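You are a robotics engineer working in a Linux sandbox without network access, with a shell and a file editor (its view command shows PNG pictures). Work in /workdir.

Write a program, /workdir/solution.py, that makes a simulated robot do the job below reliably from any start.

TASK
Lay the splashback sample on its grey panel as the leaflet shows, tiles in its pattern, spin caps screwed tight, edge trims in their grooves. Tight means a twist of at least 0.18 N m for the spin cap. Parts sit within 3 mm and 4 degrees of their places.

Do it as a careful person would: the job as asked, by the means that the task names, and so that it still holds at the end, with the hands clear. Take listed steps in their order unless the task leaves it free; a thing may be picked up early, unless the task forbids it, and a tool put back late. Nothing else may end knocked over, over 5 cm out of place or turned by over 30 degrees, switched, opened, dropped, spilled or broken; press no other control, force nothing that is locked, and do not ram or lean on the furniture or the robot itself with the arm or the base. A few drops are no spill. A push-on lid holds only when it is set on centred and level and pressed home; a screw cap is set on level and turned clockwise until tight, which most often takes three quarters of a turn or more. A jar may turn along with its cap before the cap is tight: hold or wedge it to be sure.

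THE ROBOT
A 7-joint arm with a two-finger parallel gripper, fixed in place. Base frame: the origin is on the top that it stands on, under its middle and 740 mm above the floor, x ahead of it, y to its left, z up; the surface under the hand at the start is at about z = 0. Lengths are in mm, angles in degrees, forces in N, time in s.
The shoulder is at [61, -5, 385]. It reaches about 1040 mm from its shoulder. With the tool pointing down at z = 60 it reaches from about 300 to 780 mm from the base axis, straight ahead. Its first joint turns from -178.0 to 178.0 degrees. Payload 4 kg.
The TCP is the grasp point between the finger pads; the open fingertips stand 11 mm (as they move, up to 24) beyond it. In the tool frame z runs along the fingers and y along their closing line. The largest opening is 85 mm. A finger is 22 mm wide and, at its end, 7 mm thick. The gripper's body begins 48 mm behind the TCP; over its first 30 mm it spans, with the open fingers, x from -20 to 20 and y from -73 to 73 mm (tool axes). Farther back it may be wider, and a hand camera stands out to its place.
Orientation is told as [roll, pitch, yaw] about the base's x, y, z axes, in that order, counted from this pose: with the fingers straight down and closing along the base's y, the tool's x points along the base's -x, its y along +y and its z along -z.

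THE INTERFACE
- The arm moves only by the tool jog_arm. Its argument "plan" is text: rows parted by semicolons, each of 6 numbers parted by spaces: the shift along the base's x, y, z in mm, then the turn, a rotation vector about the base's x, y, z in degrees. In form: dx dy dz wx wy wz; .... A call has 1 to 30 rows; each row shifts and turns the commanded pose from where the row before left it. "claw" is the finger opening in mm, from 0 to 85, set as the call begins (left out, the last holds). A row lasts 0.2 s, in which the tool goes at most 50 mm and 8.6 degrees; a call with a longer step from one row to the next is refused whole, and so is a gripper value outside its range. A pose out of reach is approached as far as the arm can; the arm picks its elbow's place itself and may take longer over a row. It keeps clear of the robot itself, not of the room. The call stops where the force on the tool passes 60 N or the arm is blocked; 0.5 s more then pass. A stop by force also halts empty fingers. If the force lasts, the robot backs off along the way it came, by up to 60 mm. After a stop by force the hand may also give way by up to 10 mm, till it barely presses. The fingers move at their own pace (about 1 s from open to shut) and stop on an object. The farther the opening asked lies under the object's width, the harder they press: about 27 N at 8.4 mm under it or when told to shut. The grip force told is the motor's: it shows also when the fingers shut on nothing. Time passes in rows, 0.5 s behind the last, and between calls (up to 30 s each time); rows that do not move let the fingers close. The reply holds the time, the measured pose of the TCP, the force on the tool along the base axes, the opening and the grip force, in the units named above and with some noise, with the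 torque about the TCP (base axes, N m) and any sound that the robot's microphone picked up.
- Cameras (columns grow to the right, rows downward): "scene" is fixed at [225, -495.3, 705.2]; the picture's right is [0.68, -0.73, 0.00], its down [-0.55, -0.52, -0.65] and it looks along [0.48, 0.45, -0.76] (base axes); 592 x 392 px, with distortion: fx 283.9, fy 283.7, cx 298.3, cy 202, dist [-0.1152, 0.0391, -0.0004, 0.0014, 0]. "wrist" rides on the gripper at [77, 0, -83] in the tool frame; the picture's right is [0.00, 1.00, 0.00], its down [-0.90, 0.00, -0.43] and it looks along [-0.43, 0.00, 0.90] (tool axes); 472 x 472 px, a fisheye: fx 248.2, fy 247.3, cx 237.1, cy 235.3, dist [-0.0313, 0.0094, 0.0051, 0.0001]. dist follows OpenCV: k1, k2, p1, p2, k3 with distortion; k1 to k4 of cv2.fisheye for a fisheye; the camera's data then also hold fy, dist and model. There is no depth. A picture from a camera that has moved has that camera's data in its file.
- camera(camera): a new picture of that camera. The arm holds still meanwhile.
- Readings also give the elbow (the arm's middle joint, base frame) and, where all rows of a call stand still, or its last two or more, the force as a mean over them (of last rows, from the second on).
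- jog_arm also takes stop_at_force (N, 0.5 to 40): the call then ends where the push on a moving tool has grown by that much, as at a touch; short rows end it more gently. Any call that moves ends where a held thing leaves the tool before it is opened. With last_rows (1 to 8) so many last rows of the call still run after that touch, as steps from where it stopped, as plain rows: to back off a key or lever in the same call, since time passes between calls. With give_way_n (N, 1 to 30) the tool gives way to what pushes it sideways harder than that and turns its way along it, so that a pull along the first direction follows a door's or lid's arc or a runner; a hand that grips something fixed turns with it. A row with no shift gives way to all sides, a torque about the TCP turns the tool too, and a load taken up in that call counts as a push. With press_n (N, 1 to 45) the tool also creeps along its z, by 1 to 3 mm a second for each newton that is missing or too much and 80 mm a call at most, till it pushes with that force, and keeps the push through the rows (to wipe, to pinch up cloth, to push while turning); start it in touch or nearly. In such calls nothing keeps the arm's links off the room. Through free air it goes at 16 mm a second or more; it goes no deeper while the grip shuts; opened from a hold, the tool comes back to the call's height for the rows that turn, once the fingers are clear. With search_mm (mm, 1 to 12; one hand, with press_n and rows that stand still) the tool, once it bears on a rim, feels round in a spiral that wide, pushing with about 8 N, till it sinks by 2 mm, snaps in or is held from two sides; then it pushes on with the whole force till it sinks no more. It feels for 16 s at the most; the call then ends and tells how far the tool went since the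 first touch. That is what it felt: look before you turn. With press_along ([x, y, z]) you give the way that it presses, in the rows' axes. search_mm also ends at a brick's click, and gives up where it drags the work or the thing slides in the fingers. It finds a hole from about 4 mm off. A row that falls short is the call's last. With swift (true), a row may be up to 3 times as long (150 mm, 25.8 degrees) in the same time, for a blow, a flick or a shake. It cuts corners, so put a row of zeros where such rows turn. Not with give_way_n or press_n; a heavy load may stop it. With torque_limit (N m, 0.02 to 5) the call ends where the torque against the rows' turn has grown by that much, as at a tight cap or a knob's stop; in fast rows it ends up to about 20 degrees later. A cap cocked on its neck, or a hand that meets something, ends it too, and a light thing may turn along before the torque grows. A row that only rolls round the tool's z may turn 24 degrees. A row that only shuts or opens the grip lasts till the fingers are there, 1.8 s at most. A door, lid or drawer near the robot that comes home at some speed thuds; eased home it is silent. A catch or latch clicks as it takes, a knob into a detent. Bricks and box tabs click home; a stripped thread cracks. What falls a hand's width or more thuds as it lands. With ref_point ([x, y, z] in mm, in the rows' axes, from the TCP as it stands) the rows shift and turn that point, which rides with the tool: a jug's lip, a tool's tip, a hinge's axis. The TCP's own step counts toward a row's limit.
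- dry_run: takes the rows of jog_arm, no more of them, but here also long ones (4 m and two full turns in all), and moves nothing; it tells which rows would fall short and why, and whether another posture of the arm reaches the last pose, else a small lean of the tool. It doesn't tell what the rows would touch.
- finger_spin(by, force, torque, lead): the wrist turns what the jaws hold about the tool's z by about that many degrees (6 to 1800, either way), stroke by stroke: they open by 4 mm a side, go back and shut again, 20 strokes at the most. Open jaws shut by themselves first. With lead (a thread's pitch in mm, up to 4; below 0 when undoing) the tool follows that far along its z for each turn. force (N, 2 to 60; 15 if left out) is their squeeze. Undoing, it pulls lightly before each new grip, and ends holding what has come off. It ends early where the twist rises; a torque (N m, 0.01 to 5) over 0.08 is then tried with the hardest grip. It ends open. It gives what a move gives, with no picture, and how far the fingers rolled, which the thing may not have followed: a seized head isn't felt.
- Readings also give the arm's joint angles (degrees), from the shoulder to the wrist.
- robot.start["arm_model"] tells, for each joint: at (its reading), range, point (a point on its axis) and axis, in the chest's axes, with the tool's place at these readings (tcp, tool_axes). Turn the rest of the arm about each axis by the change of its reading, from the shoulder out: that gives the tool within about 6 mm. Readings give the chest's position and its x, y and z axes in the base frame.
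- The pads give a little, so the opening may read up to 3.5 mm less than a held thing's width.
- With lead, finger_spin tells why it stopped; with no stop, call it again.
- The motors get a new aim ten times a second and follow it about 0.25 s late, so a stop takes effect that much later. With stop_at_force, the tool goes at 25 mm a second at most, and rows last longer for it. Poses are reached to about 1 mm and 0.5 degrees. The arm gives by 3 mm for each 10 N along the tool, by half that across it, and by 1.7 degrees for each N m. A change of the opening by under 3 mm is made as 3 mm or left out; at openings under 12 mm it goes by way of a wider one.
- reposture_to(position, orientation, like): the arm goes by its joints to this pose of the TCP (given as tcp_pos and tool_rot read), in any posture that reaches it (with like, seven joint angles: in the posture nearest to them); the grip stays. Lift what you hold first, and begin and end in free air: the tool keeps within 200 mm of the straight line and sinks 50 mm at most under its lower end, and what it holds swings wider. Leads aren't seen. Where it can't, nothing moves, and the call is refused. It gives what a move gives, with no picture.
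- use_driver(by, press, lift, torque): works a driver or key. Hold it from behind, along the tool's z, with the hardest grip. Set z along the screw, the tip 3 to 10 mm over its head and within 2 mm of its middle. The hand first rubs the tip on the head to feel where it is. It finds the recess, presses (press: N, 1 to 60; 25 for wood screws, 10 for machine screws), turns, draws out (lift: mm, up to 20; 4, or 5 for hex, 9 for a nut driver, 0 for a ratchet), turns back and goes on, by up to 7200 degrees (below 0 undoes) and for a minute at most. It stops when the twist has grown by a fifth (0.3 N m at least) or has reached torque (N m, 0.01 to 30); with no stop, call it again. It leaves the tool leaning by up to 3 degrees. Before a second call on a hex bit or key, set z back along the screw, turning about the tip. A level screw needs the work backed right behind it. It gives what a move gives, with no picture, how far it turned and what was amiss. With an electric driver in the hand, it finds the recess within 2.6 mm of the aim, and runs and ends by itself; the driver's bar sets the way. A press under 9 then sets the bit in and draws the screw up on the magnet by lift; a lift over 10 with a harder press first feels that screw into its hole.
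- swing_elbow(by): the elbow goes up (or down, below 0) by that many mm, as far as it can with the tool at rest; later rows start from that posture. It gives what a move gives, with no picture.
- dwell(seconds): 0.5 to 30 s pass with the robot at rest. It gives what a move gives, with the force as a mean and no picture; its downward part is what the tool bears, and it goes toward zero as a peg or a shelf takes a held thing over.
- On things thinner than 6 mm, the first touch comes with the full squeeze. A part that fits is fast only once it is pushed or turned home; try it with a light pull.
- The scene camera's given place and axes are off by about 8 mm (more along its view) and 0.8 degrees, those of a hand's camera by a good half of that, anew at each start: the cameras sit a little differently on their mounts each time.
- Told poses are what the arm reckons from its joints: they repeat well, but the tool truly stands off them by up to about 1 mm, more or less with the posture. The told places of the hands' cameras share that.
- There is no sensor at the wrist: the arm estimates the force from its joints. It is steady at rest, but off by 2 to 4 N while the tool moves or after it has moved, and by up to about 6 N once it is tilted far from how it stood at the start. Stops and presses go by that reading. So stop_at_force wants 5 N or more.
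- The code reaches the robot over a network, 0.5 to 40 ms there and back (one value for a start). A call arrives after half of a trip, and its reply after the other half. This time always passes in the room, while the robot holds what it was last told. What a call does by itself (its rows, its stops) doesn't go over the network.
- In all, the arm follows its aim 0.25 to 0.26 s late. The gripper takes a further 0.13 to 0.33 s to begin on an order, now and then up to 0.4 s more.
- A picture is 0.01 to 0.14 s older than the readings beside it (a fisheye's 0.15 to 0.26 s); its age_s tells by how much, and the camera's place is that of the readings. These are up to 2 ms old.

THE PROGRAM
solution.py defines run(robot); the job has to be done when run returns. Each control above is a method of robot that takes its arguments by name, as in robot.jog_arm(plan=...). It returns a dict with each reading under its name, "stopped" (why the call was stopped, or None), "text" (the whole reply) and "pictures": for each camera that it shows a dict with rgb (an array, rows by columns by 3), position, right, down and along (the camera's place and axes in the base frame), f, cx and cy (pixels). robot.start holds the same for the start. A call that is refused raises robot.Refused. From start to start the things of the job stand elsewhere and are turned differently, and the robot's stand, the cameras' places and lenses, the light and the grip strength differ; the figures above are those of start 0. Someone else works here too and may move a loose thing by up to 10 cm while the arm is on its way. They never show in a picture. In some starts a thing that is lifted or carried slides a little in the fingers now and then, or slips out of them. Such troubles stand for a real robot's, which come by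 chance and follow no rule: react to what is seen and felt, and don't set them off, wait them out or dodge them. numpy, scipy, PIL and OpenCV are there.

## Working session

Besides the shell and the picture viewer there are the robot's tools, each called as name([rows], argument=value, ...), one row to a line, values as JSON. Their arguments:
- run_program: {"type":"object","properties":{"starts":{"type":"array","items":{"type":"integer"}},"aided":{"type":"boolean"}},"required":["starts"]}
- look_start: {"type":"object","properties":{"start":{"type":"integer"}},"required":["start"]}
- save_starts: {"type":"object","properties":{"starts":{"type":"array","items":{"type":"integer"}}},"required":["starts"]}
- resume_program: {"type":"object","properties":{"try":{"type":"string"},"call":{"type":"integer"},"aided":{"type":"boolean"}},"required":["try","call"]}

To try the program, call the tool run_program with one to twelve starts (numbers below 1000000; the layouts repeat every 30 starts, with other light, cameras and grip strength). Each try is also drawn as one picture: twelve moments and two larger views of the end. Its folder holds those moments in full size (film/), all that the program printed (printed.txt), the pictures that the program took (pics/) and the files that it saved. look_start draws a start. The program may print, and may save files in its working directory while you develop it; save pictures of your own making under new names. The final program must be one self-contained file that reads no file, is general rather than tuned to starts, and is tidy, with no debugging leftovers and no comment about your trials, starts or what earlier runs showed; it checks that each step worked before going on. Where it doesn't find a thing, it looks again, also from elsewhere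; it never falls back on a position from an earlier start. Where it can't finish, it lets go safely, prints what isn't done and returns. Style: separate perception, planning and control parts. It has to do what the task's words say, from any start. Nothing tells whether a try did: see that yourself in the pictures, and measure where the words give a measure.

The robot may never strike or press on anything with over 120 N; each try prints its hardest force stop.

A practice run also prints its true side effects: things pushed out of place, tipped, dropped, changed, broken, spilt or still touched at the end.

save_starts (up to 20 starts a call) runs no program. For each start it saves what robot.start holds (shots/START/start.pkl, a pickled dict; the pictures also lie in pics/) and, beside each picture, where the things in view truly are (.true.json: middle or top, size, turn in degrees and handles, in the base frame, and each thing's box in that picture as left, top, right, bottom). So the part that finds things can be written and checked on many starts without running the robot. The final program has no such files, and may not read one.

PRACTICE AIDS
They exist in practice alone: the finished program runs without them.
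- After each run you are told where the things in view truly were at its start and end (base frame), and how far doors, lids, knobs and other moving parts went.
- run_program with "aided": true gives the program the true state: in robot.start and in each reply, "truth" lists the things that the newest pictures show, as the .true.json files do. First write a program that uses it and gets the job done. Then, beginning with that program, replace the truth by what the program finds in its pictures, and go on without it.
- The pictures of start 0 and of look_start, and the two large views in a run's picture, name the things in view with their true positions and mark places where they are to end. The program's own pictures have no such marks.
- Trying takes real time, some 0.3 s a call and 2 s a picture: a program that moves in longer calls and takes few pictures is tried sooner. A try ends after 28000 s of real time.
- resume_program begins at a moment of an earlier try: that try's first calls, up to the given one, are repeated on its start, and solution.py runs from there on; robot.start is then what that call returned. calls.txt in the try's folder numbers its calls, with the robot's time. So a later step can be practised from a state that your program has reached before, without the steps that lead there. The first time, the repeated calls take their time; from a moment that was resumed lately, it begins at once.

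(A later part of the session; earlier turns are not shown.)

```bash
cd /workdir && wc -l src/*.py && cat src/r_job.py
```

```text
    90 src/a_head.py
   259 src/b_shapes.py
   104 src/c_cam.py
    87 src/d_fit.py
   136 src/e_find.py
   321 src/f_room.py
    69 src/k_kin.py
    90 src/l_route.py
   162 src/m_grasp.py
   227 src/n_plan.py
   126 src/p_arm.py
   416 src/r_job.py
    64 src/x_exp.py
     9 src/z_run.py
  2160 total


# ========================================================================= the job

SURVEY = ((-300, -290), (-430, -130), (-290, -60), (0, -290), (260, -330), (410, -280), (300, -140), (440, -50), (300, 10))
FARTHER = ((-430, -300), (-330, 60), (-120, -150), (120, -150), (130, -320), (540, -170), (300, -440), (-330, -440), (420, 100), (-480, 30))
THREAD, CAP_WIDTH, TWIST = 3.0, 27.3, 0.35      # the cap's pitch and width, and the torque in N m at which its last strokes end
PATIENCE = 20                                   # steps for one place


class Job:
    def __init__(self, robot):
        self.room = Room()
        router = Router(Kinematics(robot.start), self.room)
        self.planner, self.arm = Planner(router), Arm(robot, router)
        self.slots, self.taken_from = [], None

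    # ---- getting to know the bench

    def find_work(self):
        """Find the panel and the leaflet, and read the pattern."""
        arm, room = self.arm, self.room
        arm.follow([shifted(arm.aim, Z * max(0, 340 - arm.aim[2, 3]))], claw=85.0)
        for bearing in (0, 40, -40, 80, -80):
            panel, score = find_panel([arm.look_at(turn(Z, bearing) @ X * 370, 430)])
            if score < SURE:
                continue
            views = []
            for x, y in ((-70, 70), (90, 70), (100, 140), (-20, 0)):
                views.append(arm.look_at(apply(panel, (x, y, -PANEL_TOP)), 400))
                panel, score = calibrate(views, panel)
                if score < SURE:
                    break
                leaflet, score = find_leaflet(views, panel)
                pattern = read_pattern(views, leaflet)
                if len(views) > 1 and score > SURE and pattern:
                    room.panel, room.leaflet, room.unexplored, self.slots = panel, leaflet, 64.0, slots_for(pattern)
                    return
        raise Trouble("the panel and the leaflet were not found")

    def calibrate(self):
        arm, room = self.arm, self.room
        stations = ((60, 0, 0), (40, -20, -45), (0, 20, -90), (-40, -20, -135), (-60, 0, 180))
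        views = [arm.look_at(apply(room.panel, (x, y, 0)), 165, [yaw_of(room.panel) + yaw]) for x, y, yaw in stations]
        room.panel, score = calibrate(views, room.panel)
        arm.optics.grey = chroma(shade(views, apply(room.panel, lattice(range(-140, 141, 10), range(-70, 71, 10), [0]))))
        trace("calibrate", score, difference(np.eye(4), arm.optics.mount), room.panel[:3, 3], yaw_of(room.panel))

    def survey(self):
        arm, room = self.arm, self.room
        heading = yaw_of(room.leaflet)
        views = [arm.look_at(apply(room.leaflet, (x, y, 0)), 270, [heading, heading + 180]) for x, y in SURVEY]
        room.trays = [(shape, find_tray(shape, views, room.leaflet, side)[0]) for shape, side in ((TILE_TRAY, -1), (PARTS_TRAY, 1))]
        review(views, room)
        room.unexplored = 0.0
        trace("survey", {k: room.missing(k) for k in KIT if room.missing(k)})

    def look_around(self, point, height=210.0):
        """Two pictures of the point, from different sides."""
        first = self.arm.look_at(point + Z * 10, height)
        side = unit(np.cross(Z, point)) * 45
        return [first, self.arm.look_at(point + side * np.sign(side @ (point - first.pose[:3, 3]) + 1e-6), height - 30, [yaw_of(first.tool) + d for d in (90, 270)])]

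    def inspect(self):
        """Look at the sample: find the panel if it has been moved, and take note of the parts that are no longer in their places."""
        room = self.room
        views = [self.arm.look_at(apply(room.panel, (x, 0, 0)), 215) for x in (-70, 70, 0)]
        panel, score = track_panel(views, room)
        if score < SURE:
            panel, score = refind_panel(views, room)
            if score < SURE:
                raise Trouble("the panel is not in sight")
        room.move_panel(shifted(panel, Z * (PANEL_TOP - panel[2, 3])))
        for part in [part for part in room.parts if part.slot and part.kind != "cap"]:
            if not (track(part, views, room) and part.slot.holds(part.T, room.panel)):
                trace("DOUBT", part.slot.name, part.slot.offset(part.T, room.panel))
                part.T = room.panel @ part.slot.local
                if not track(part, self.look_around(part.middle, 170), room):
                    trace("GONE", part.slot.name)
                    room.parts.remove(part)
                elif not part.slot.holds(part.T, room.panel, 1.15):
                    trace("OUT", part.slot.name, part.slot.offset(part.T, room.panel))
                    part.slot = None
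            if part.slot:
                part.T = room.panel @ part.slot.local
        review(views, room)

    def find(self, kind):
        """Make sure that a loose part of the kind is known, looking farther and farther from where the hand is."""
        room, here = self.room, self.arm.tool[:3, 3] * (1, 1, 0)
        stations = sorted(apply(room.leaflet, [(x, y, 0) for x, y in SURVEY + FARTHER]), key=lambda point: np.linalg.norm(point - here))
        for point in stations:
            if room.missing(kind) <= 0 or room.loose(kind):
                return
            review(self.look_around(point, 250), room)
        room.phantoms.clear()

    # ---- taking and putting down

    def pick(self, plan):
        """Take the part, after a close look at it; returns the plan as it stands after that look."""
        arm, room, planner, part = self.arm, self.room, self.planner, plan.part
        arm.grip(85)
        views = [] if part.shape.stands_tall(part.T) else [arm.look_at(part.middle, 180, [yaw_of(plan.pick.tool) + 180 + d for d in (45, -45)])]
        for _ in range(3):
            arm.travel([plan.pick.posture])
            views.append(arm.look())
            before = part.T
            if not (track(part, views[-1:], room) and track(part, views, room)):
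                room.parts.remove(part)
                raise Trouble(f"the {part.shape.name} is no longer where it was")
            trace("pick", part.kind, part.middle, tilt_of(part.T), part.score, difference(before, part.T), true_near(part.middle, part.kind.split()[-1]))
            same = planner.transfers(part, planner.picks(part, part.T, arm.joints, [plan.grasp]), plan.goal)
            plan = next(iter(same or planner.transfers(part, planner.picks(part, part.T, arm.joints), plan.goal)), None)
            if not plan:
                raise Trouble(f"the {part.shape.name} cannot be taken as planned")
            if np.abs(plan.pick.posture - arm.joints).max() < 12:
                break
        part.tried.append(plan.grasp)
        arm.grip(plan.pick.opening)
        arm.move(shifted(plan.pick.tool, plan.pick.way))
        arm.feel(-plan.pick.way, 9.0, 5.0)
        if apart(arm.tool, plan.pick.tool)[0] > 3.5:
            raise Trouble(f"the fingers met something on their way to the {part.shape.name}")
        arm.grip(0)
        if abs(arm.gap - plan.grasp.width) > 2.5:
            if arm.gap < 2 and part.paint == "grey" and room.on_panel(part):
                room.parts.remove(part)
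                room.phantoms.append(part)
            raise Trouble(f"the fingers did not shut on the {part.shape.name}")
        room.parts.remove(part)
        arm.part, arm.grasp, self.taken_from, part.tried = part, plan.grasp, part.T, []
        arm.move(shifted(arm.aim, Z * 12), shifted(arm.aim, plan.pick.way + Z * 5), step=8.0)
        return plan

    def sight(self):
        """Look at the held part; returns the picture and whether the part has moved in the fingers."""
        arm, view = self.arm, self.arm.look()
        H, score = in_hand(arm.part, arm.grasp.H, view)
        distance, angle = apart(inverse(H), inverse(arm.grasp.H))
        trace("sight", score, difference(inverse(arm.grasp.H), inverse(H)))
        if score > 0.7 * SURE:
            arm.grasp = arm.grasp._replace(H=H)
        arm.part.T = view.tool @ inverse(arm.grasp.H)
        return view, score > 0.7 * SURE and (distance > 5 or angle > 4)

    def carry(self, goal):
        """Bring the held part to the start of its way down to the goal; returns that transfer and a picture from there."""
        arm = self.arm
        self.sight()
        for _ in range(3):
            here = Stop(arm.tool, None, arm.joints, arm.gap)
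            plans = self.planner.transfers(arm.part, [(0, arm.grasp, here)], goal, 3)
            if not plans:
                break
            arm.travel(plan.place.posture for plan in plans)
            view, moved = self.sight()
            if not moved:
                return min(plans, key=lambda plan: np.abs(plan.place.posture - arm.joints).max()), view
        raise Trouble(f"the {arm.part.shape.name} cannot be put down as it is held")

    def release(self, stop):
        """Let go of the held part where it is and draw back; returns the part."""
        arm, part = self.arm, self.arm.part
        part.T = arm.tool @ inverse(arm.grasp.H)
        self.room.parts.append(part)
        arm.let_go(stop.opening)
        arm.move(shifted(arm.aim, stop.way), step=8.0)
        arm.grip(85)
        return part

    def put_down(self, goal):
        """Set the held part on a free place."""
        arm = self.arm
        plan, _ = self.carry(goal)
        tool = plan.target @ arm.grasp.H
        arm.move(shifted(tool, Z * 20))
        self.sight()
        arm.home_in(shifted(plan.target @ arm.grasp.H, Z * 6))
        arm.feel(-Z * 9, 6.0, 2.0)
        part = self.release(plan.place)
        part.T = shifted(plan.target, (part.T - plan.target)[:3, 3] * (1, 1, 0))
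        trace("put down", part.kind, part.middle, true_near(part.middle))

    def poke(self, stop, way, force, onward=None):
        """From the stop, push along the way with the shut fingertips, and draw back. With `onward`, what they press on is slid that far first."""
        arm = self.arm
        arm.grip(0)
        arm.travel([stop.posture])
        arm.move(shifted(stop.tool, Z * 20))
        arm.home_in(stop.tool)
        arm.feel(way, force, 1.5)
        if onward is not None:
            arm.wipe(onward)
        arm.move(shifted(arm.aim, -way), shifted(arm.aim, stop.way - way), step=8.0)
        arm.grip(85)

    def drag(self, plan):
        """Slide a part to where it can be taken."""
        part, before = plan.part, plan.part.T
        if not track(part, self.look_around(part.middle, 170), self.room) or apart(before, part.T)[0] > 6:
            raise Trouble(f"the {part.shape.name} is no longer where it was")
        self.poke(plan.stop, -Z * 14, 6.0, plan.shift)
        part.T = shifted(part.T, plan.shift)
        trace("dragged", part.kind, plan.shift, part.middle)
        review(self.look_around(part.middle), self.room)
        trace("after drag", [(p.middle.round(1), true_near(p.middle)) for p in self.room.loose(part.kind)])

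    # ---- fitting parts into the sample

    def aim_at(self, slot, view):
        """The panel's pose as the picture shows it. Part and panel are measured in one picture, so that the camera's errors cancel."""
        panel, score = track_panel([view], self.room, [box.grown(1.5) for box in self.arm.part.boxes()])
        trace("panel", score, difference(self.room.panel, panel))
        if score < 0.7 * SURE:
            raise Trouble("the panel is no longer where it was")
        self.room.move_panel(shifted(panel, Z * (PANEL_TOP - panel[2, 3])))
        return self.room.panel

    def insert(self, slot):
        """Fit the held part into its place, and let go of it."""
        arm, room = self.arm, self.room
        plan, view = self.carry(slot.goal(room.panel))
        local = inverse(room.panel) @ plan.target
        self.aim_at(slot, view)
        for x, y, yaw in slot.tries:
            arm.move(shifted(room.panel @ slot.aside @ local @ arm.grasp.H, Z * (slot.entry + 9)))
            view, _ = self.sight()
            target = self.aim_at(slot, view) @ local
            trace("truth", true_near(arm.part.middle, slot.name.split()[-1]), arm.part.middle)
            seat = plan.goal.tools(target, arm.grasp)
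            off = np.r_[(room.panel @ slot.local)[:2, :2] @ (x, y), slot.entry + 3, 0, 0, yaw]
            arm.home_in(nudged(target, off) @ arm.grasp.H)
            arm.feel(Z * (seat[2, 3] - arm.tool[2, 3] - (0 if slot.cell[1] else 2.5)))
            if slot.shape not in (TILE, CAP):
                arm.wiggle_in(3.0 if slot.shape is POST else 2.0)
            height = arm.tool[2, 3] - seat[2, 3]
            self.sight()
            trace("inserted", height, difference(arm.tool, seat), slot.offset(arm.part.T, room.panel))
            if slot.shape is CAP and height < 6:
                arm.move(shifted(arm.aim, Z * (slot.entry + 15)), step=6.0)
                arm.grasp = arm.grasp._replace(H=pose(Z * CAP_HEIGHT, turn(Y, 180)) @ arm.grasp.H)
                raise Trouble("the cap does not catch on the thread: it is upside down")
            if -3.5 < height < slot.slack or (slot.shape is TILE and height < 11 and slot.within_reach(arm.part.T, room.panel)):
                self.check(self.release(plan.place), slot)
                return
            arm.move(shifted(arm.aim, Z * (slot.entry + 9 - height)), step=6.0)
        raise Trouble(f"the {slot.name} does not go in")

    def check(self, part, slot):
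        """Look at a part that has just been let go of in the sample."""
        arm, room = self.arm, self.room
        if slot.shape is CAP:
            self.cap_height(part, slot)
            return
        before = part.T
        part.T = min(lookalikes(part.shape, room.panel @ slot.local), key=lambda T: apart(T, before)[1])
        views = [arm.look(), arm.look_at(part.middle + unit(np.cross(Z, arm.tool[:3, 0])) * 40, 150, [yaw_of(arm.tool) + d for d in (90, 270)])]
        panel, score = track_panel(views, room)
        if score > SURE:
            room.move_panel(shifted(panel, Z * (PANEL_TOP - panel[2, 3])))
        if not track(part, views, room, [before]):
            room.parts.remove(part)
            raise Trouble(f"the {slot.name} is not in its place")
        trace("RESULT", slot.name, part.score, slot.offset(part.T, room.panel), part.middle, true_near(part.middle, slot.name.split()[-1]))

    def align(self, part, slot):
        """Push a tile that lies nearly in its place till it sits well."""
        for _ in range(5):
            push = slot.within_reach(part.T, self.room.panel) and slot.correction(part.T, self.room.panel)
            stop = push and self.planner.push(part, *push, self.arm.joints)
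            trace("nudge", push, stop and lean_of(stop.tool))
            if not stop:
                return
            _, direction, run_up = push
            self.poke(stop, direction * run_up, 16.0 if direction[2] else 8.0)
            self.check(part, slot)

    def cap_height(self, part, slot):
        """How high the cap stands above the tiles, by a picture; its pose is brought up to date."""
        view, seat = self.arm.look(), self.room.panel @ slot.local
        guesses = search(CAP, [seat], lattice((-1.5, 0, 1.5), (-1.5, 0, 1.5), np.arange(-2, slot.entry + 3)), [view], 1, "red")
        T, score = best_fit(CAP, guesses, [view], free=np.eye(6)[:3], stiffness=np.array([1, 1, 0.02]))
        trace("cap", score, T[:3, 3] - seat[:3, 3])
        if score < 0.7 * SURE:
            raise Trouble("the cap is not on its post")
        part.T = T
        return T[2, 3] - seat[2, 3]

    def stroke(self, start, centre, sweep, opening, **limit):
        """Turn the cap by one stroke and go back with open fingers; returns how far it was turned."""
        def along(angle):
            return flat_pose(*(centre - Z * THREAD * angle / 360), -angle) @ inverse(pose(centre)) @ start

        arm = self.arm
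        arm.grip(0)
        if abs(arm.gap - CAP_WIDTH) > 2.5:
            raise Trouble("the fingers did not shut on the cap")
        stopped = arm.follow([along(a) for a in np.linspace(0, sweep, sweep // 6 + 1)[1:]], turn_step=8.0, **limit)
        turned = float(np.clip(-difference(start, arm.aim)[5], 0, sweep - 1)) if stopped else sweep
        trace("stroke", turned, arm.state["torque"])
        arm.grip(opening)
        arm.follow([along(a) for a in np.linspace(turned, 0, int(turned / 7.5) + 2)[1:]], turn_step=8.0)
        return turned

    def tighten(self, part, slot):
        """Turn the cap clockwise till it is down on the tiles, and either resists twice in a row or has been turned well past that."""
        arm, seat = self.arm, self.room.panel @ slot.local
        stop, sweep = self.planner.strokes(seat, arm.joints)
        if not stop:
            raise Trouble("the cap is out of reach for turning")
        arm.grip(stop.opening + 8)
        arm.travel([stop.posture])
        arm.move(shifted(stop.tool, Z * 12))
        arm.home_in(stop.tool)
        start, centre = arm.aim, seat[:3, 3] + (arm.aim - stop.tool)[:3, 3]
        height = self.cap_height(part, slot)
        for _ in range(6):
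            last = height < 6
            left, resisted = 360 * (height + 2.5 if last else min(height - 4, 2 * THREAD)) / THREAD, 0
            while left > 0 and resisted < 2:
                turned = self.stroke(start, centre, sweep, stop.opening, **{"torque_limit": TWIST} if last else {})
                left, resisted = left - turned, resisted + 1 if turned < sweep else 0
            height = self.cap_height(part, slot)
            if last and height < 3:
                arm.grip(stop.opening + 8)
                arm.move(shifted(arm.aim, stop.way))
                part.T = seat
                return
        raise Trouble("the cap does not go down")

    # ---- the job, step by step

    def advance(self, slot):
        """Take one step toward filling the slot."""
        room = self.room
        for part in room.loose(slot.kind):
            if slot.within_reach(part.T, room.panel):
                if slot.shape is CAP:
                    self.tighten(part, slot)
                if slot.shape is TILE:
                    self.align(part, slot)
                if slot.holds(part.T, room.panel):
                    part.T, part.slot = room.panel @ slot.local, slot
                    return
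        self.find(slot.kind)
        plan = self.planner.next_step(slot, self.arm.joints)
        if not plan:
            raise Trouble(f"no {slot.shape.name} was found that can be taken")
        if isinstance(plan, Drag):
            return self.drag(plan)
        trace("plan", plan.cost, "slot" if plan.goal.slot else "park", lean_of(plan.pick.tool), lean_of(plan.place.tool), plan.grasp.width)
        plan = self.pick(plan)
        return self.insert(slot) if plan.goal.slot else self.put_down(plan.goal)

    def free_hand(self):
        """Put down what is held, or else open the fingers, and draw the hand up."""
        arm = self.arm
        if arm.part:
            arm.follow([shifted(arm.aim, Z * max(0, 85 - apply(arm.tool, arm.body)[:, 2].min()))], 10.0)
            self.sight()
            goal = self.planner.unloading(arm.part, arm.grasp, Stop(arm.tool, None, arm.joints, arm.gap))
            self.put_down(goal or Goal([(self.taken_from, 0)], PICK_RISE))
        arm.grip(min(85, arm.gap + 10))
        arm.follow([shifted(arm.aim, Z * max(0, 110 - arm.tool[2, 3]))], 10.0)
        arm.grip(85)

    def recover(self):
        """After some trouble: free the hand, and see how things now lie around it."""
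        point = self.arm.tool[:3, 3] * (1, 1, 0)
        self.free_hand()
        review(self.look_around(point), self.room)
        if PANEL.boxes[0].moved(self.room.panel).distance(point) < 80:
            self.inspect()

    def open_slots(self):
        return [slot for slot in self.slots if not any(part.slot is slot for part in self.room.parts)]

    def work(self):
        self.find_work()
        self.calibrate()
        self.survey()
        self.assemble()

    def assemble(self):
        steps, troubled, inspected = collections.Counter(), False, False
        while self.open_slots() or not inspected:
            slot = next(iter(self.open_slots()), None)
            steps[slot] += 1
            if steps[slot] > PATIENCE:
                raise Trouble("too many tries")
            mark(self, slot)
            try:
                if troubled:
                    troubled = False
                    self.recover()
                elif not slot or (slot.kind == "cap" and slot.name.startswith("far left") and steps[slot] == 1):
                    self.inspect()
                    inspected = not slot
                else:
                    self.advance(slot)
            except (Trouble, self.arm.robot.Refused) as trouble:
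                print(f"{slot.name if slot else 'last look'}: {trouble}")
                trace("TROUBLE", trouble)
                troubled = True

    def finish(self):
        """Leave the hand empty and clear of the work, and tell what is not done."""
        for _ in range(3):
            try:
                self.free_hand()
                break
            except Trouble as trouble:
                print(f"letting go: {trouble}")
        undone = [slot.name for slot in self.open_slots()] if self.slots else ["the whole sample"]
        print("Not done: " + ", ".join(undone) + "." if undone else "The sample is laid.")
```

```bash
cd /workdir && cat src/a_head.py src/b_shapes.py
```

```text
"""Lay the splashback sample: posts, three rows of tiles, spin caps, edge trims.

Lengths are in mm, angles in degrees, poses are 4 x 4 matrices in the base frame.
The file has five parts: geometry, perception, planning, control and the job itself.
"""
import collections
import functools
import itertools

import cv2
import numpy as np
from scipy import ndimage
from scipy.optimize import least_squares, linear_sum_assignment
from scipy.spatial.transform import Rotation

# ======================================================================== geometry

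X, Y, Z = np.eye(3)
TOOL_DOWN = np.diag([-1.0, 1.0, -1.0])


def unit(v):
    v = np.asarray(v, float)
    return v / (np.linalg.norm(v, axis=-1, keepdims=True) + 1e-12)


def turn(axis, degrees=1.0):
    """Rotation matrix for the rotation vector axis * degrees."""
    return Rotation.from_rotvec(np.asarray(axis, float) * degrees, degrees=True).as_matrix()


def turn_vector(R):
    return Rotation.from_matrix(R).as_rotvec(degrees=True)


def pose(p=(0, 0, 0), R=np.eye(3)):
    T = np.eye(4)
    T[:3, :3], T[:3, 3] = R, p
    return T


def flat_pose(x, y, z, yaw):
    return pose((x, y, z), turn(Z, yaw))


def inverse(T):
    return pose(-T[:3, :3].T @ T[:3, 3], T[:3, :3].T)


def apply(T, points):
    return np.asarray(points, float) @ T[:3, :3].T + T[:3, 3]


def shifted(T, d):
    """The pose moved along the base axes."""
    return pose(T[:3, 3] + d, T[:3, :3])


def yaw_of(T):
    return np.degrees(np.arctan2(T[1, 0], T[0, 0]))


def tilt_of(T):
    return np.degrees(np.arccos(np.clip(T[2, 2], -1, 1)))


def difference(A, B):
    """Shift and rotation vector, in base axes, that take pose A to pose B."""
    return np.r_[B[:3, 3] - A[:3, 3], turn_vector(B[:3, :3] @ A[:3, :3].T)]


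def apart(A, B):
    """Distance and angle between two poses."""
    d = difference(A, B)
    return np.linalg.norm(d[:3]), np.linalg.norm(d[3:])


def between(A, B, share):
    d = difference(A, B) * share
    return pose(A[:3, 3] + d[:3], turn(d[3:]) @ A[:3, :3])


def pointing_down(p, yaw):
    return pose(p, turn(Z, yaw) @ TOOL_DOWN)


def fingertip(gap):
    """How far the fingertips stand beyond the TCP; they swing forward as they shut."""
    return np.sqrt(57.15 ** 2 - (gap / 2 - 5.3) ** 2) - 32.4


class Box:
    """A box: its pose and half its size."""
    CORNERS = np.array(list(itertools.product((-1, 1), repeat=3)), float)

    def __init__(self, T, half):
        self.T, self.half = T, np.array(half, float)
        reach = np.abs(T[:3, :3]) @ self.half
        self.low, self.high = T[:3, 3] - reach, T[:3, 3] + reach

    @staticmethod
    def span(x, y, z):
        ends = np.array([x, y, z], float)
        return Box(pose(ends.mean(1)), np.abs(ends[:, 1] - ends[:, 0]) / 2)

    @staticmethod
    def bar(a, b, width, thickness):
        """A bar between two points (y, z) of the plane x = 0."""
        d = np.subtract(b, a)
        R = turn(X, -np.degrees(np.arctan2(d[0], d[1])))
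        return Box(pose(np.r_[0, np.add(a, b) / 2], R), (width / 2, thickness / 2, np.hypot(*d) / 2 + thickness / 2))

    def moved(self, T):
        return Box(T @ self.T, self.half)

    def grown(self, margin):
        return Box(self.T, self.half + margin)

    def corners(self):
        return apply(self.T, self.CORNERS * self.half)

    def _grid(self, step, bounds):
        ticks = [np.linspace(-1, 1, int(np.ceil(2 * h / step)) + 1) for h in self.half]
        grid = np.stack(np.meshgrid(*ticks), -1).reshape(-1, 3)
        return apply(self.T, grid[np.sum(np.abs(grid) > 0.999, 1) >= bounds] * self.half)

    def outline(self, step):
        return self._grid(step, 2)

    def surface(self, step):
        return self._grid(step, 1)

    def distance(self, points):
        """Signed distance of the points from the box."""
        d = np.abs((points - self.T[:3, 3]) @ self.T[:3, :3]) - self.half
        return np.linalg.norm(np.maximum(d, 0), axis=-1) + np.minimum(d.max(-1), 0)

    def hides(self, points, eye):
        """Whether the box lies between the eye and each point."""
        local, eye = apply(inverse(self.T), points), apply(inverse(self.T), eye)
        half, ray = self.half - 0.15, eye - local + 1e-9
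        a, b = (-half - local) / ray, (half - local) / ray
        return np.maximum(np.minimum(a, b).max(1), 0) < np.minimum(np.maximum(a, b).min(1), 1)


def clearance(points, boxes, enough=30.0):
    """The least distance of the points from the table and the boxes, or `enough` if it is more."""
    least = min(enough, points[:, 2].min())
    low, high = points.min(0), points.max(0)
    for box in boxes:
        margin = max(least, 0)
        if np.all(box.low - margin < high) and np.all(box.high + margin > low):
            near = points[points[:, 2] < box.high[2] + margin]
            least = min(least, box.distance(near).min(initial=least))
    return least


CAMERA, CAMERA_AXIS = np.array([77.0, 0.0, -83.0]), np.array([-0.43, 0.0, 0.90])     # the hand's camera, in the tool frame


@functools.lru_cache(None)
def hand_boxes(gap):
    """The hand in the tool frame: pads, finger links, body, then the three things fixed to the wrist."""
    tip, y = fingertip(gap), gap / 2
    knuckle = np.array([y + 7.4, tip - 50])
    crank = np.array([65.0 + 3 * (85 - gap) / 85, -92 + 0.27 * (85 - gap)])
    boxes = []
    for s in (1, -1):
        mirror = np.array([s, 1])
        boxes += [Box.span((-11, 11), (s * y, s * (y + 7.3)), (tip - 38, tip)),
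                  Box.span((-8, 8), (s * (y + 7), s * (y + 13.5)), (tip - 45, tip - 9)),
                  Box.bar(mirror * knuckle, mirror * (knuckle + [18, -7]), 30, 15),
                  Box.bar(mirror * knuckle, mirror * [12.7, -83], 39, 13),
                  Box.bar(mirror * (knuckle + [18, -7]), mirror * crank, 36, 14)]
    return boxes + [Box.span((-30, 30), (-43, 43), (-100, -68)), Box.span((-39, 39), (-45, 45), (-175, -84)),
                    Box.span((38, 104), (-24, 24), (-122, -72)), Box.span((-60, -38), (-30, 30), (-140, -82)),
                    Box.span((38, 92), (-48, 48), (-185, -135))]


class Shape:
    """A rigid thing: boxes for its bulk, and points on the edges that a camera can see.

    Each edge point has a direction along the edge, the normals of its two faces, a direction in
    which the picture gets brighter, and one that leads into its first face if that is wide and of
    one colour. The last two are zero where they are not known.
    """

    def __init__(self, name, boxes, step=2.0):
        self.name, self.boxes, self.step = name, boxes, step
        self.hiders, self.bore = boxes, 0.0
        self.edges = np.zeros((0, 6, 3))
        self.rounded = np.zeros(0, bool)
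        self.beyond = np.zeros((0, 3))      # points just off its ends, where its colour must stop

    def points(self):
        return np.concatenate([box.surface(5.0) for box in self.boxes])

    def middle(self):
        return (self.points.min(0) + self.points.max(0)) / 2

    def stands_tall(self, T):
        return np.ptp(self.points @ T[2, :3]) > 90

    def skin(self, T):
        """Points well inside the faces that look up when the thing lies at the pose T."""
        axis = np.argmax(np.abs(T[2, :3]))
        up, points = np.eye(3)[axis] * np.sign(T[2, axis]), []
        for box in self.boxes:
            inner = Box(box.T, np.maximum(box.half - 2.5, 0.01)).surface(max(4.0, box.half.max() / 6))
            height = inner @ up
            points.append(inner[height > height.max() - 0.1] + 2 * up)
        points = np.concatenate(points)
        return apply(T, points[np.hypot(*points[:, :2].T) >= self.bore])

    def resting(self, R, x, y, floor):
        """The pose in which it is turned by R, with its middle over (x, y) and its lowest point on the floor."""
        middle = R @ self.middle
        return pose((x - middle[0], y - middle[1], floor - np.min(self.points @ R[2])), R)

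    def line(self, a, b, face=Z, other=Z, brighter=(0, 0, 0), inward=(0, 0, 0), rounded=False):
        a, b = np.array(a, float), np.array(b, float)
        count = max(1, int(round(np.linalg.norm(b - a) / self.step)))
        points = a + np.outer((np.arange(count) + 0.5) / count, b - a)
        rest = np.tile([unit(b - a), face, other, brighter, inward], (count, 1, 1))
        self.edges = np.r_[self.edges, np.concatenate([points[:, None], rest], 1)]
        self.rounded = np.r_[self.rounded, np.full(count, rounded)]

    def rectangle(self, x, y, z, dark=False, plain=False):
        """The outline of a flat mark, which may be darker than its surroundings, or wide and of one colour."""
        for s, u, v in zip((-1, 1), x, y):
            self.line((u, y[0], z), (u, y[1], z), brighter=dark * s * X, inward=plain * -s * X)
            self.line((x[0], v, z), (x[1], v, z), brighter=dark * s * Y, inward=plain * -s * Y)

    def box_edges(self, box, keep=lambda middle: True, bevel=0.0):
        """The box's edges; with a bevel, the two faces at an edge each end that much short of it."""
        for axis, s, t in itertools.product(range(3), (-1, 1), (-1, 1)):
            along, u, v = np.roll(np.eye(3), -axis, 0) * [[1], [s], [t]]
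            middle, reach = box.T[:3, 3] + (u + v) * box.half, along * (box.half - bevel)
            for face, other, inward in ((u, u, v), (v, v, u)) if bevel else ((u, v, u),):
                if keep(middle):
                    self.line(middle - bevel * inward - reach, middle - bevel * inward + reach, face, other)

    def visible(self, eye):
        """The edge points that show from the eye, which is given in the thing's frame."""
        sight = unit(eye - self.edges[:, 0])
        a, b = np.sum(sight * self.edges[:, 2], 1), np.sum(sight * self.edges[:, 3], 1)
        edges = self.edges.copy()
        edges[a < 0.25, 5] = 0
        edges = edges[np.where(self.rounded, a * b < 0, np.maximum(a, b) > 0.12)]
        for box in self.hiders:
            edges = edges[~box.hides(edges[:, 0], eye)]
        return edges


# The panel's frame lies in its top face: x along it, y from the worktop edge to the leaflet.
# A part's frame lies in the middle of its underside, with z up and x along its length.
PANEL_TOP, TRAY_TOP, POCKET, POCKET_DEPTH = 24.0, 9.0, 27.2, 5.0
PITCH = np.array([104.0, 54.0])
POCKETS = [PITCH * (i, j) / 2 for j in (1, -1) for i in (-1, 1)]
SHORT_GROOVES, LONG_GROOVE, GROOVE_WIDTH = [(-161.1, -0.8), (161.1, -0.8)], (0, 85.9), 4.2
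POST_HEIGHT, TILE_HEIGHT, CAP_HEIGHT, TRIM_HEIGHT, TONGUE = 43.0, 10.0, 24.8, 25.0, 5.0
BISCUIT = 3.0                       # a tile's sides are bare up to this height
SHEET = pose(R=turn(X, 60))         # the leaflet's face, from the middle of its foot


def panel_shape():
    shape = Shape("panel", [Box.span((-175, 175), (-105, 105), (-PANEL_TOP, 0))], 3.0)
    ends = np.array([-0.5, 0.5])
    for x, y in POCKETS:
        shape.rectangle(x + POCKET * ends, y + POCKET * ends, 0, dark=True)
    for x, y in SHORT_GROOVES:
        shape.rectangle(x + GROOVE_WIDTH * ends, y + 136.8 * ends, 0, dark=True)
    shape.rectangle(281.3 * ends, LONG_GROOVE[1] + GROOVE_WIDTH * ends, 0, dark=True)
    shape.rectangle((-55.4, 55.4), (-102.7, -88.2), 0)
    shape.step = 6.0
    shape.rectangle((-175.3, 175.3), (-105, 105.1), 0)
    return shape


def leaflet_shape():
    shape = Shape("leaflet", [], 10.0)
    shape.rectangle((-214.5, 214.5), (0, 305), 0)
    shape.step = 3.0
    shape.rectangle((45, 161), (13, 82.5), 0, dark=True)
    shape.edges = shape.edges @ SHEET[:3, :3].T
    return shape


def post_shape():
    base, arm, tip, half, neck = Box.span((-13, 13), (-13, 13), (0, 4)), 7.0, 5.6, 1.5, POST_HEIGHT - 2.5
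    shape = Shape("post", [base, Box.span((-arm, arm), (-half, half), (4, POST_HEIGHT)),
                           Box.span((-half, half), (-arm, arm), (4, POST_HEIGHT))], 1.2)
    shape.hiders = [base] + [Box(box.T, box.half - np.where(box.half > 2, 1.0, 0)) for box in shape.boxes[1:]]
    shape.box_edges(base)
    for u, v in ((X, Y), (Y, X), (-X, Y), (-Y, X)):
        top = Z * POST_HEIGHT
        shape.line(u * tip - v * half + top, u * tip + v * half + top, Z, Z, -u)
        for side in (v, -v):
            shape.line((u + side) * half + top, u * tip + side * half + top, Z, Z, -side)
            shape.line(u * arm + side * half + Z * 4, u * arm + side * half + Z * neck, u, side)
    return shape


def cap_shape():
    shape = Shape("cap", [Box(flat_pose(0, 0, CAP_HEIGHT / 2, yaw), (13.2, 4.6, CAP_HEIGHT / 2)) for yaw in (0, 45, 90, 135)], 3.0)
    shape.hiders, shape.bore = [], 9.0
    count = 32
    for angle in np.arange(count) * 360 / count:
        out, before, after = (turn(Z, angle + k * 180 / count) @ X for k in (0, -1, 1))
        side = np.cross(Z, out)
        for up, z in ((Z, CAP_HEIGHT), (-Z, 0)):
            shape.line(out * 13.55 - side + Z * z, out * 13.55 + side + Z * z, up, out)
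            shape.line(out * 8.4 - side + Z * z, out * 8.4 + side + Z * z, up, up, out)
        shape.line(out * 13.8, out * 13.8 + Z * CAP_HEIGHT, before, after, rounded=True)
    return shape


def tile_shape():
    shape = Shape("tile", [Box.span((-50, 50), (-25, 25), (0, TILE_HEIGHT))], 2.5)
    shape.box_edges(shape.boxes[0], lambda middle: 1 < middle[2] < TILE_HEIGHT - 1, bevel=0.3)
    for out, along in ((X * 49.6, Y * 24.6), (-X * 49.6, Y * 24.6), (Y * 24.6, X * 49.6), (-Y * 24.6, X * 49.6)):
        for z, face, inward in ((TILE_HEIGHT - 0.15, Z, -out), (BISCUIT, out, 0 * out), (0.15, -Z, -out)):
            middle = out + Z * z + unit(out) * 0.3 * (z < TILE_HEIGHT - 1)
            shape.line(middle - along, middle + along, unit(face), unit(out), inward=unit(inward))
    return shape


def trim_shape(name, length, tongue):
    shape = Shape(name, [Box.span((-length / 2, length / 2), (-6, 6), (TONGUE, TRIM_HEIGHT)),
                         Box.span((-tongue / 2, tongue / 2), (-1.5, 1.5), (0, TONGUE))], 2.5)
    shape.box_edges(shape.boxes[0], bevel=0.35)
    shape.box_edges(shape.boxes[1], lambda middle: middle[2] < TONGUE - 1)
    shape.beyond = np.array([(s * (length / 2 + d), 0, 20) for s in (-1, 1) for d in (7, 12, 17)])
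    return shape


def tray_shape(racks):
    shape = Shape("tray", [Box.span((-114.5, 114.5), (-167.5, 167.5), (0, TRAY_TOP))], 4.0)
    shape.box_edges(shape.boxes[0], lambda middle: middle[2] > TRAY_TOP - 1)
    for x, y in racks:      # two rails, and between them the level at which a trim's tongue hangs
        shape.boxes += [Box.span((x - 7.5, x + 7.5), y, (TRAY_TOP, TRAY_TOP + 6)), Box.span((x - 2, x + 2), y, (TRAY_TOP, TRAY_TOP + 1))]
    return shape


PANEL, LEAFLET, POST, CAP, TILE = panel_shape(), leaflet_shape(), post_shape(), cap_shape(), tile_shape()
SHORT_TRIM, LONG_TRIM = trim_shape("short trim", 156, 136), trim_shape("long trim", 300, 280)
TILE_TRAY, PARTS_TRAY = tray_shape([]), tray_shape([(7, (-10, 110)), (52, (-110, 10)), (97, (-130, 130))])
```

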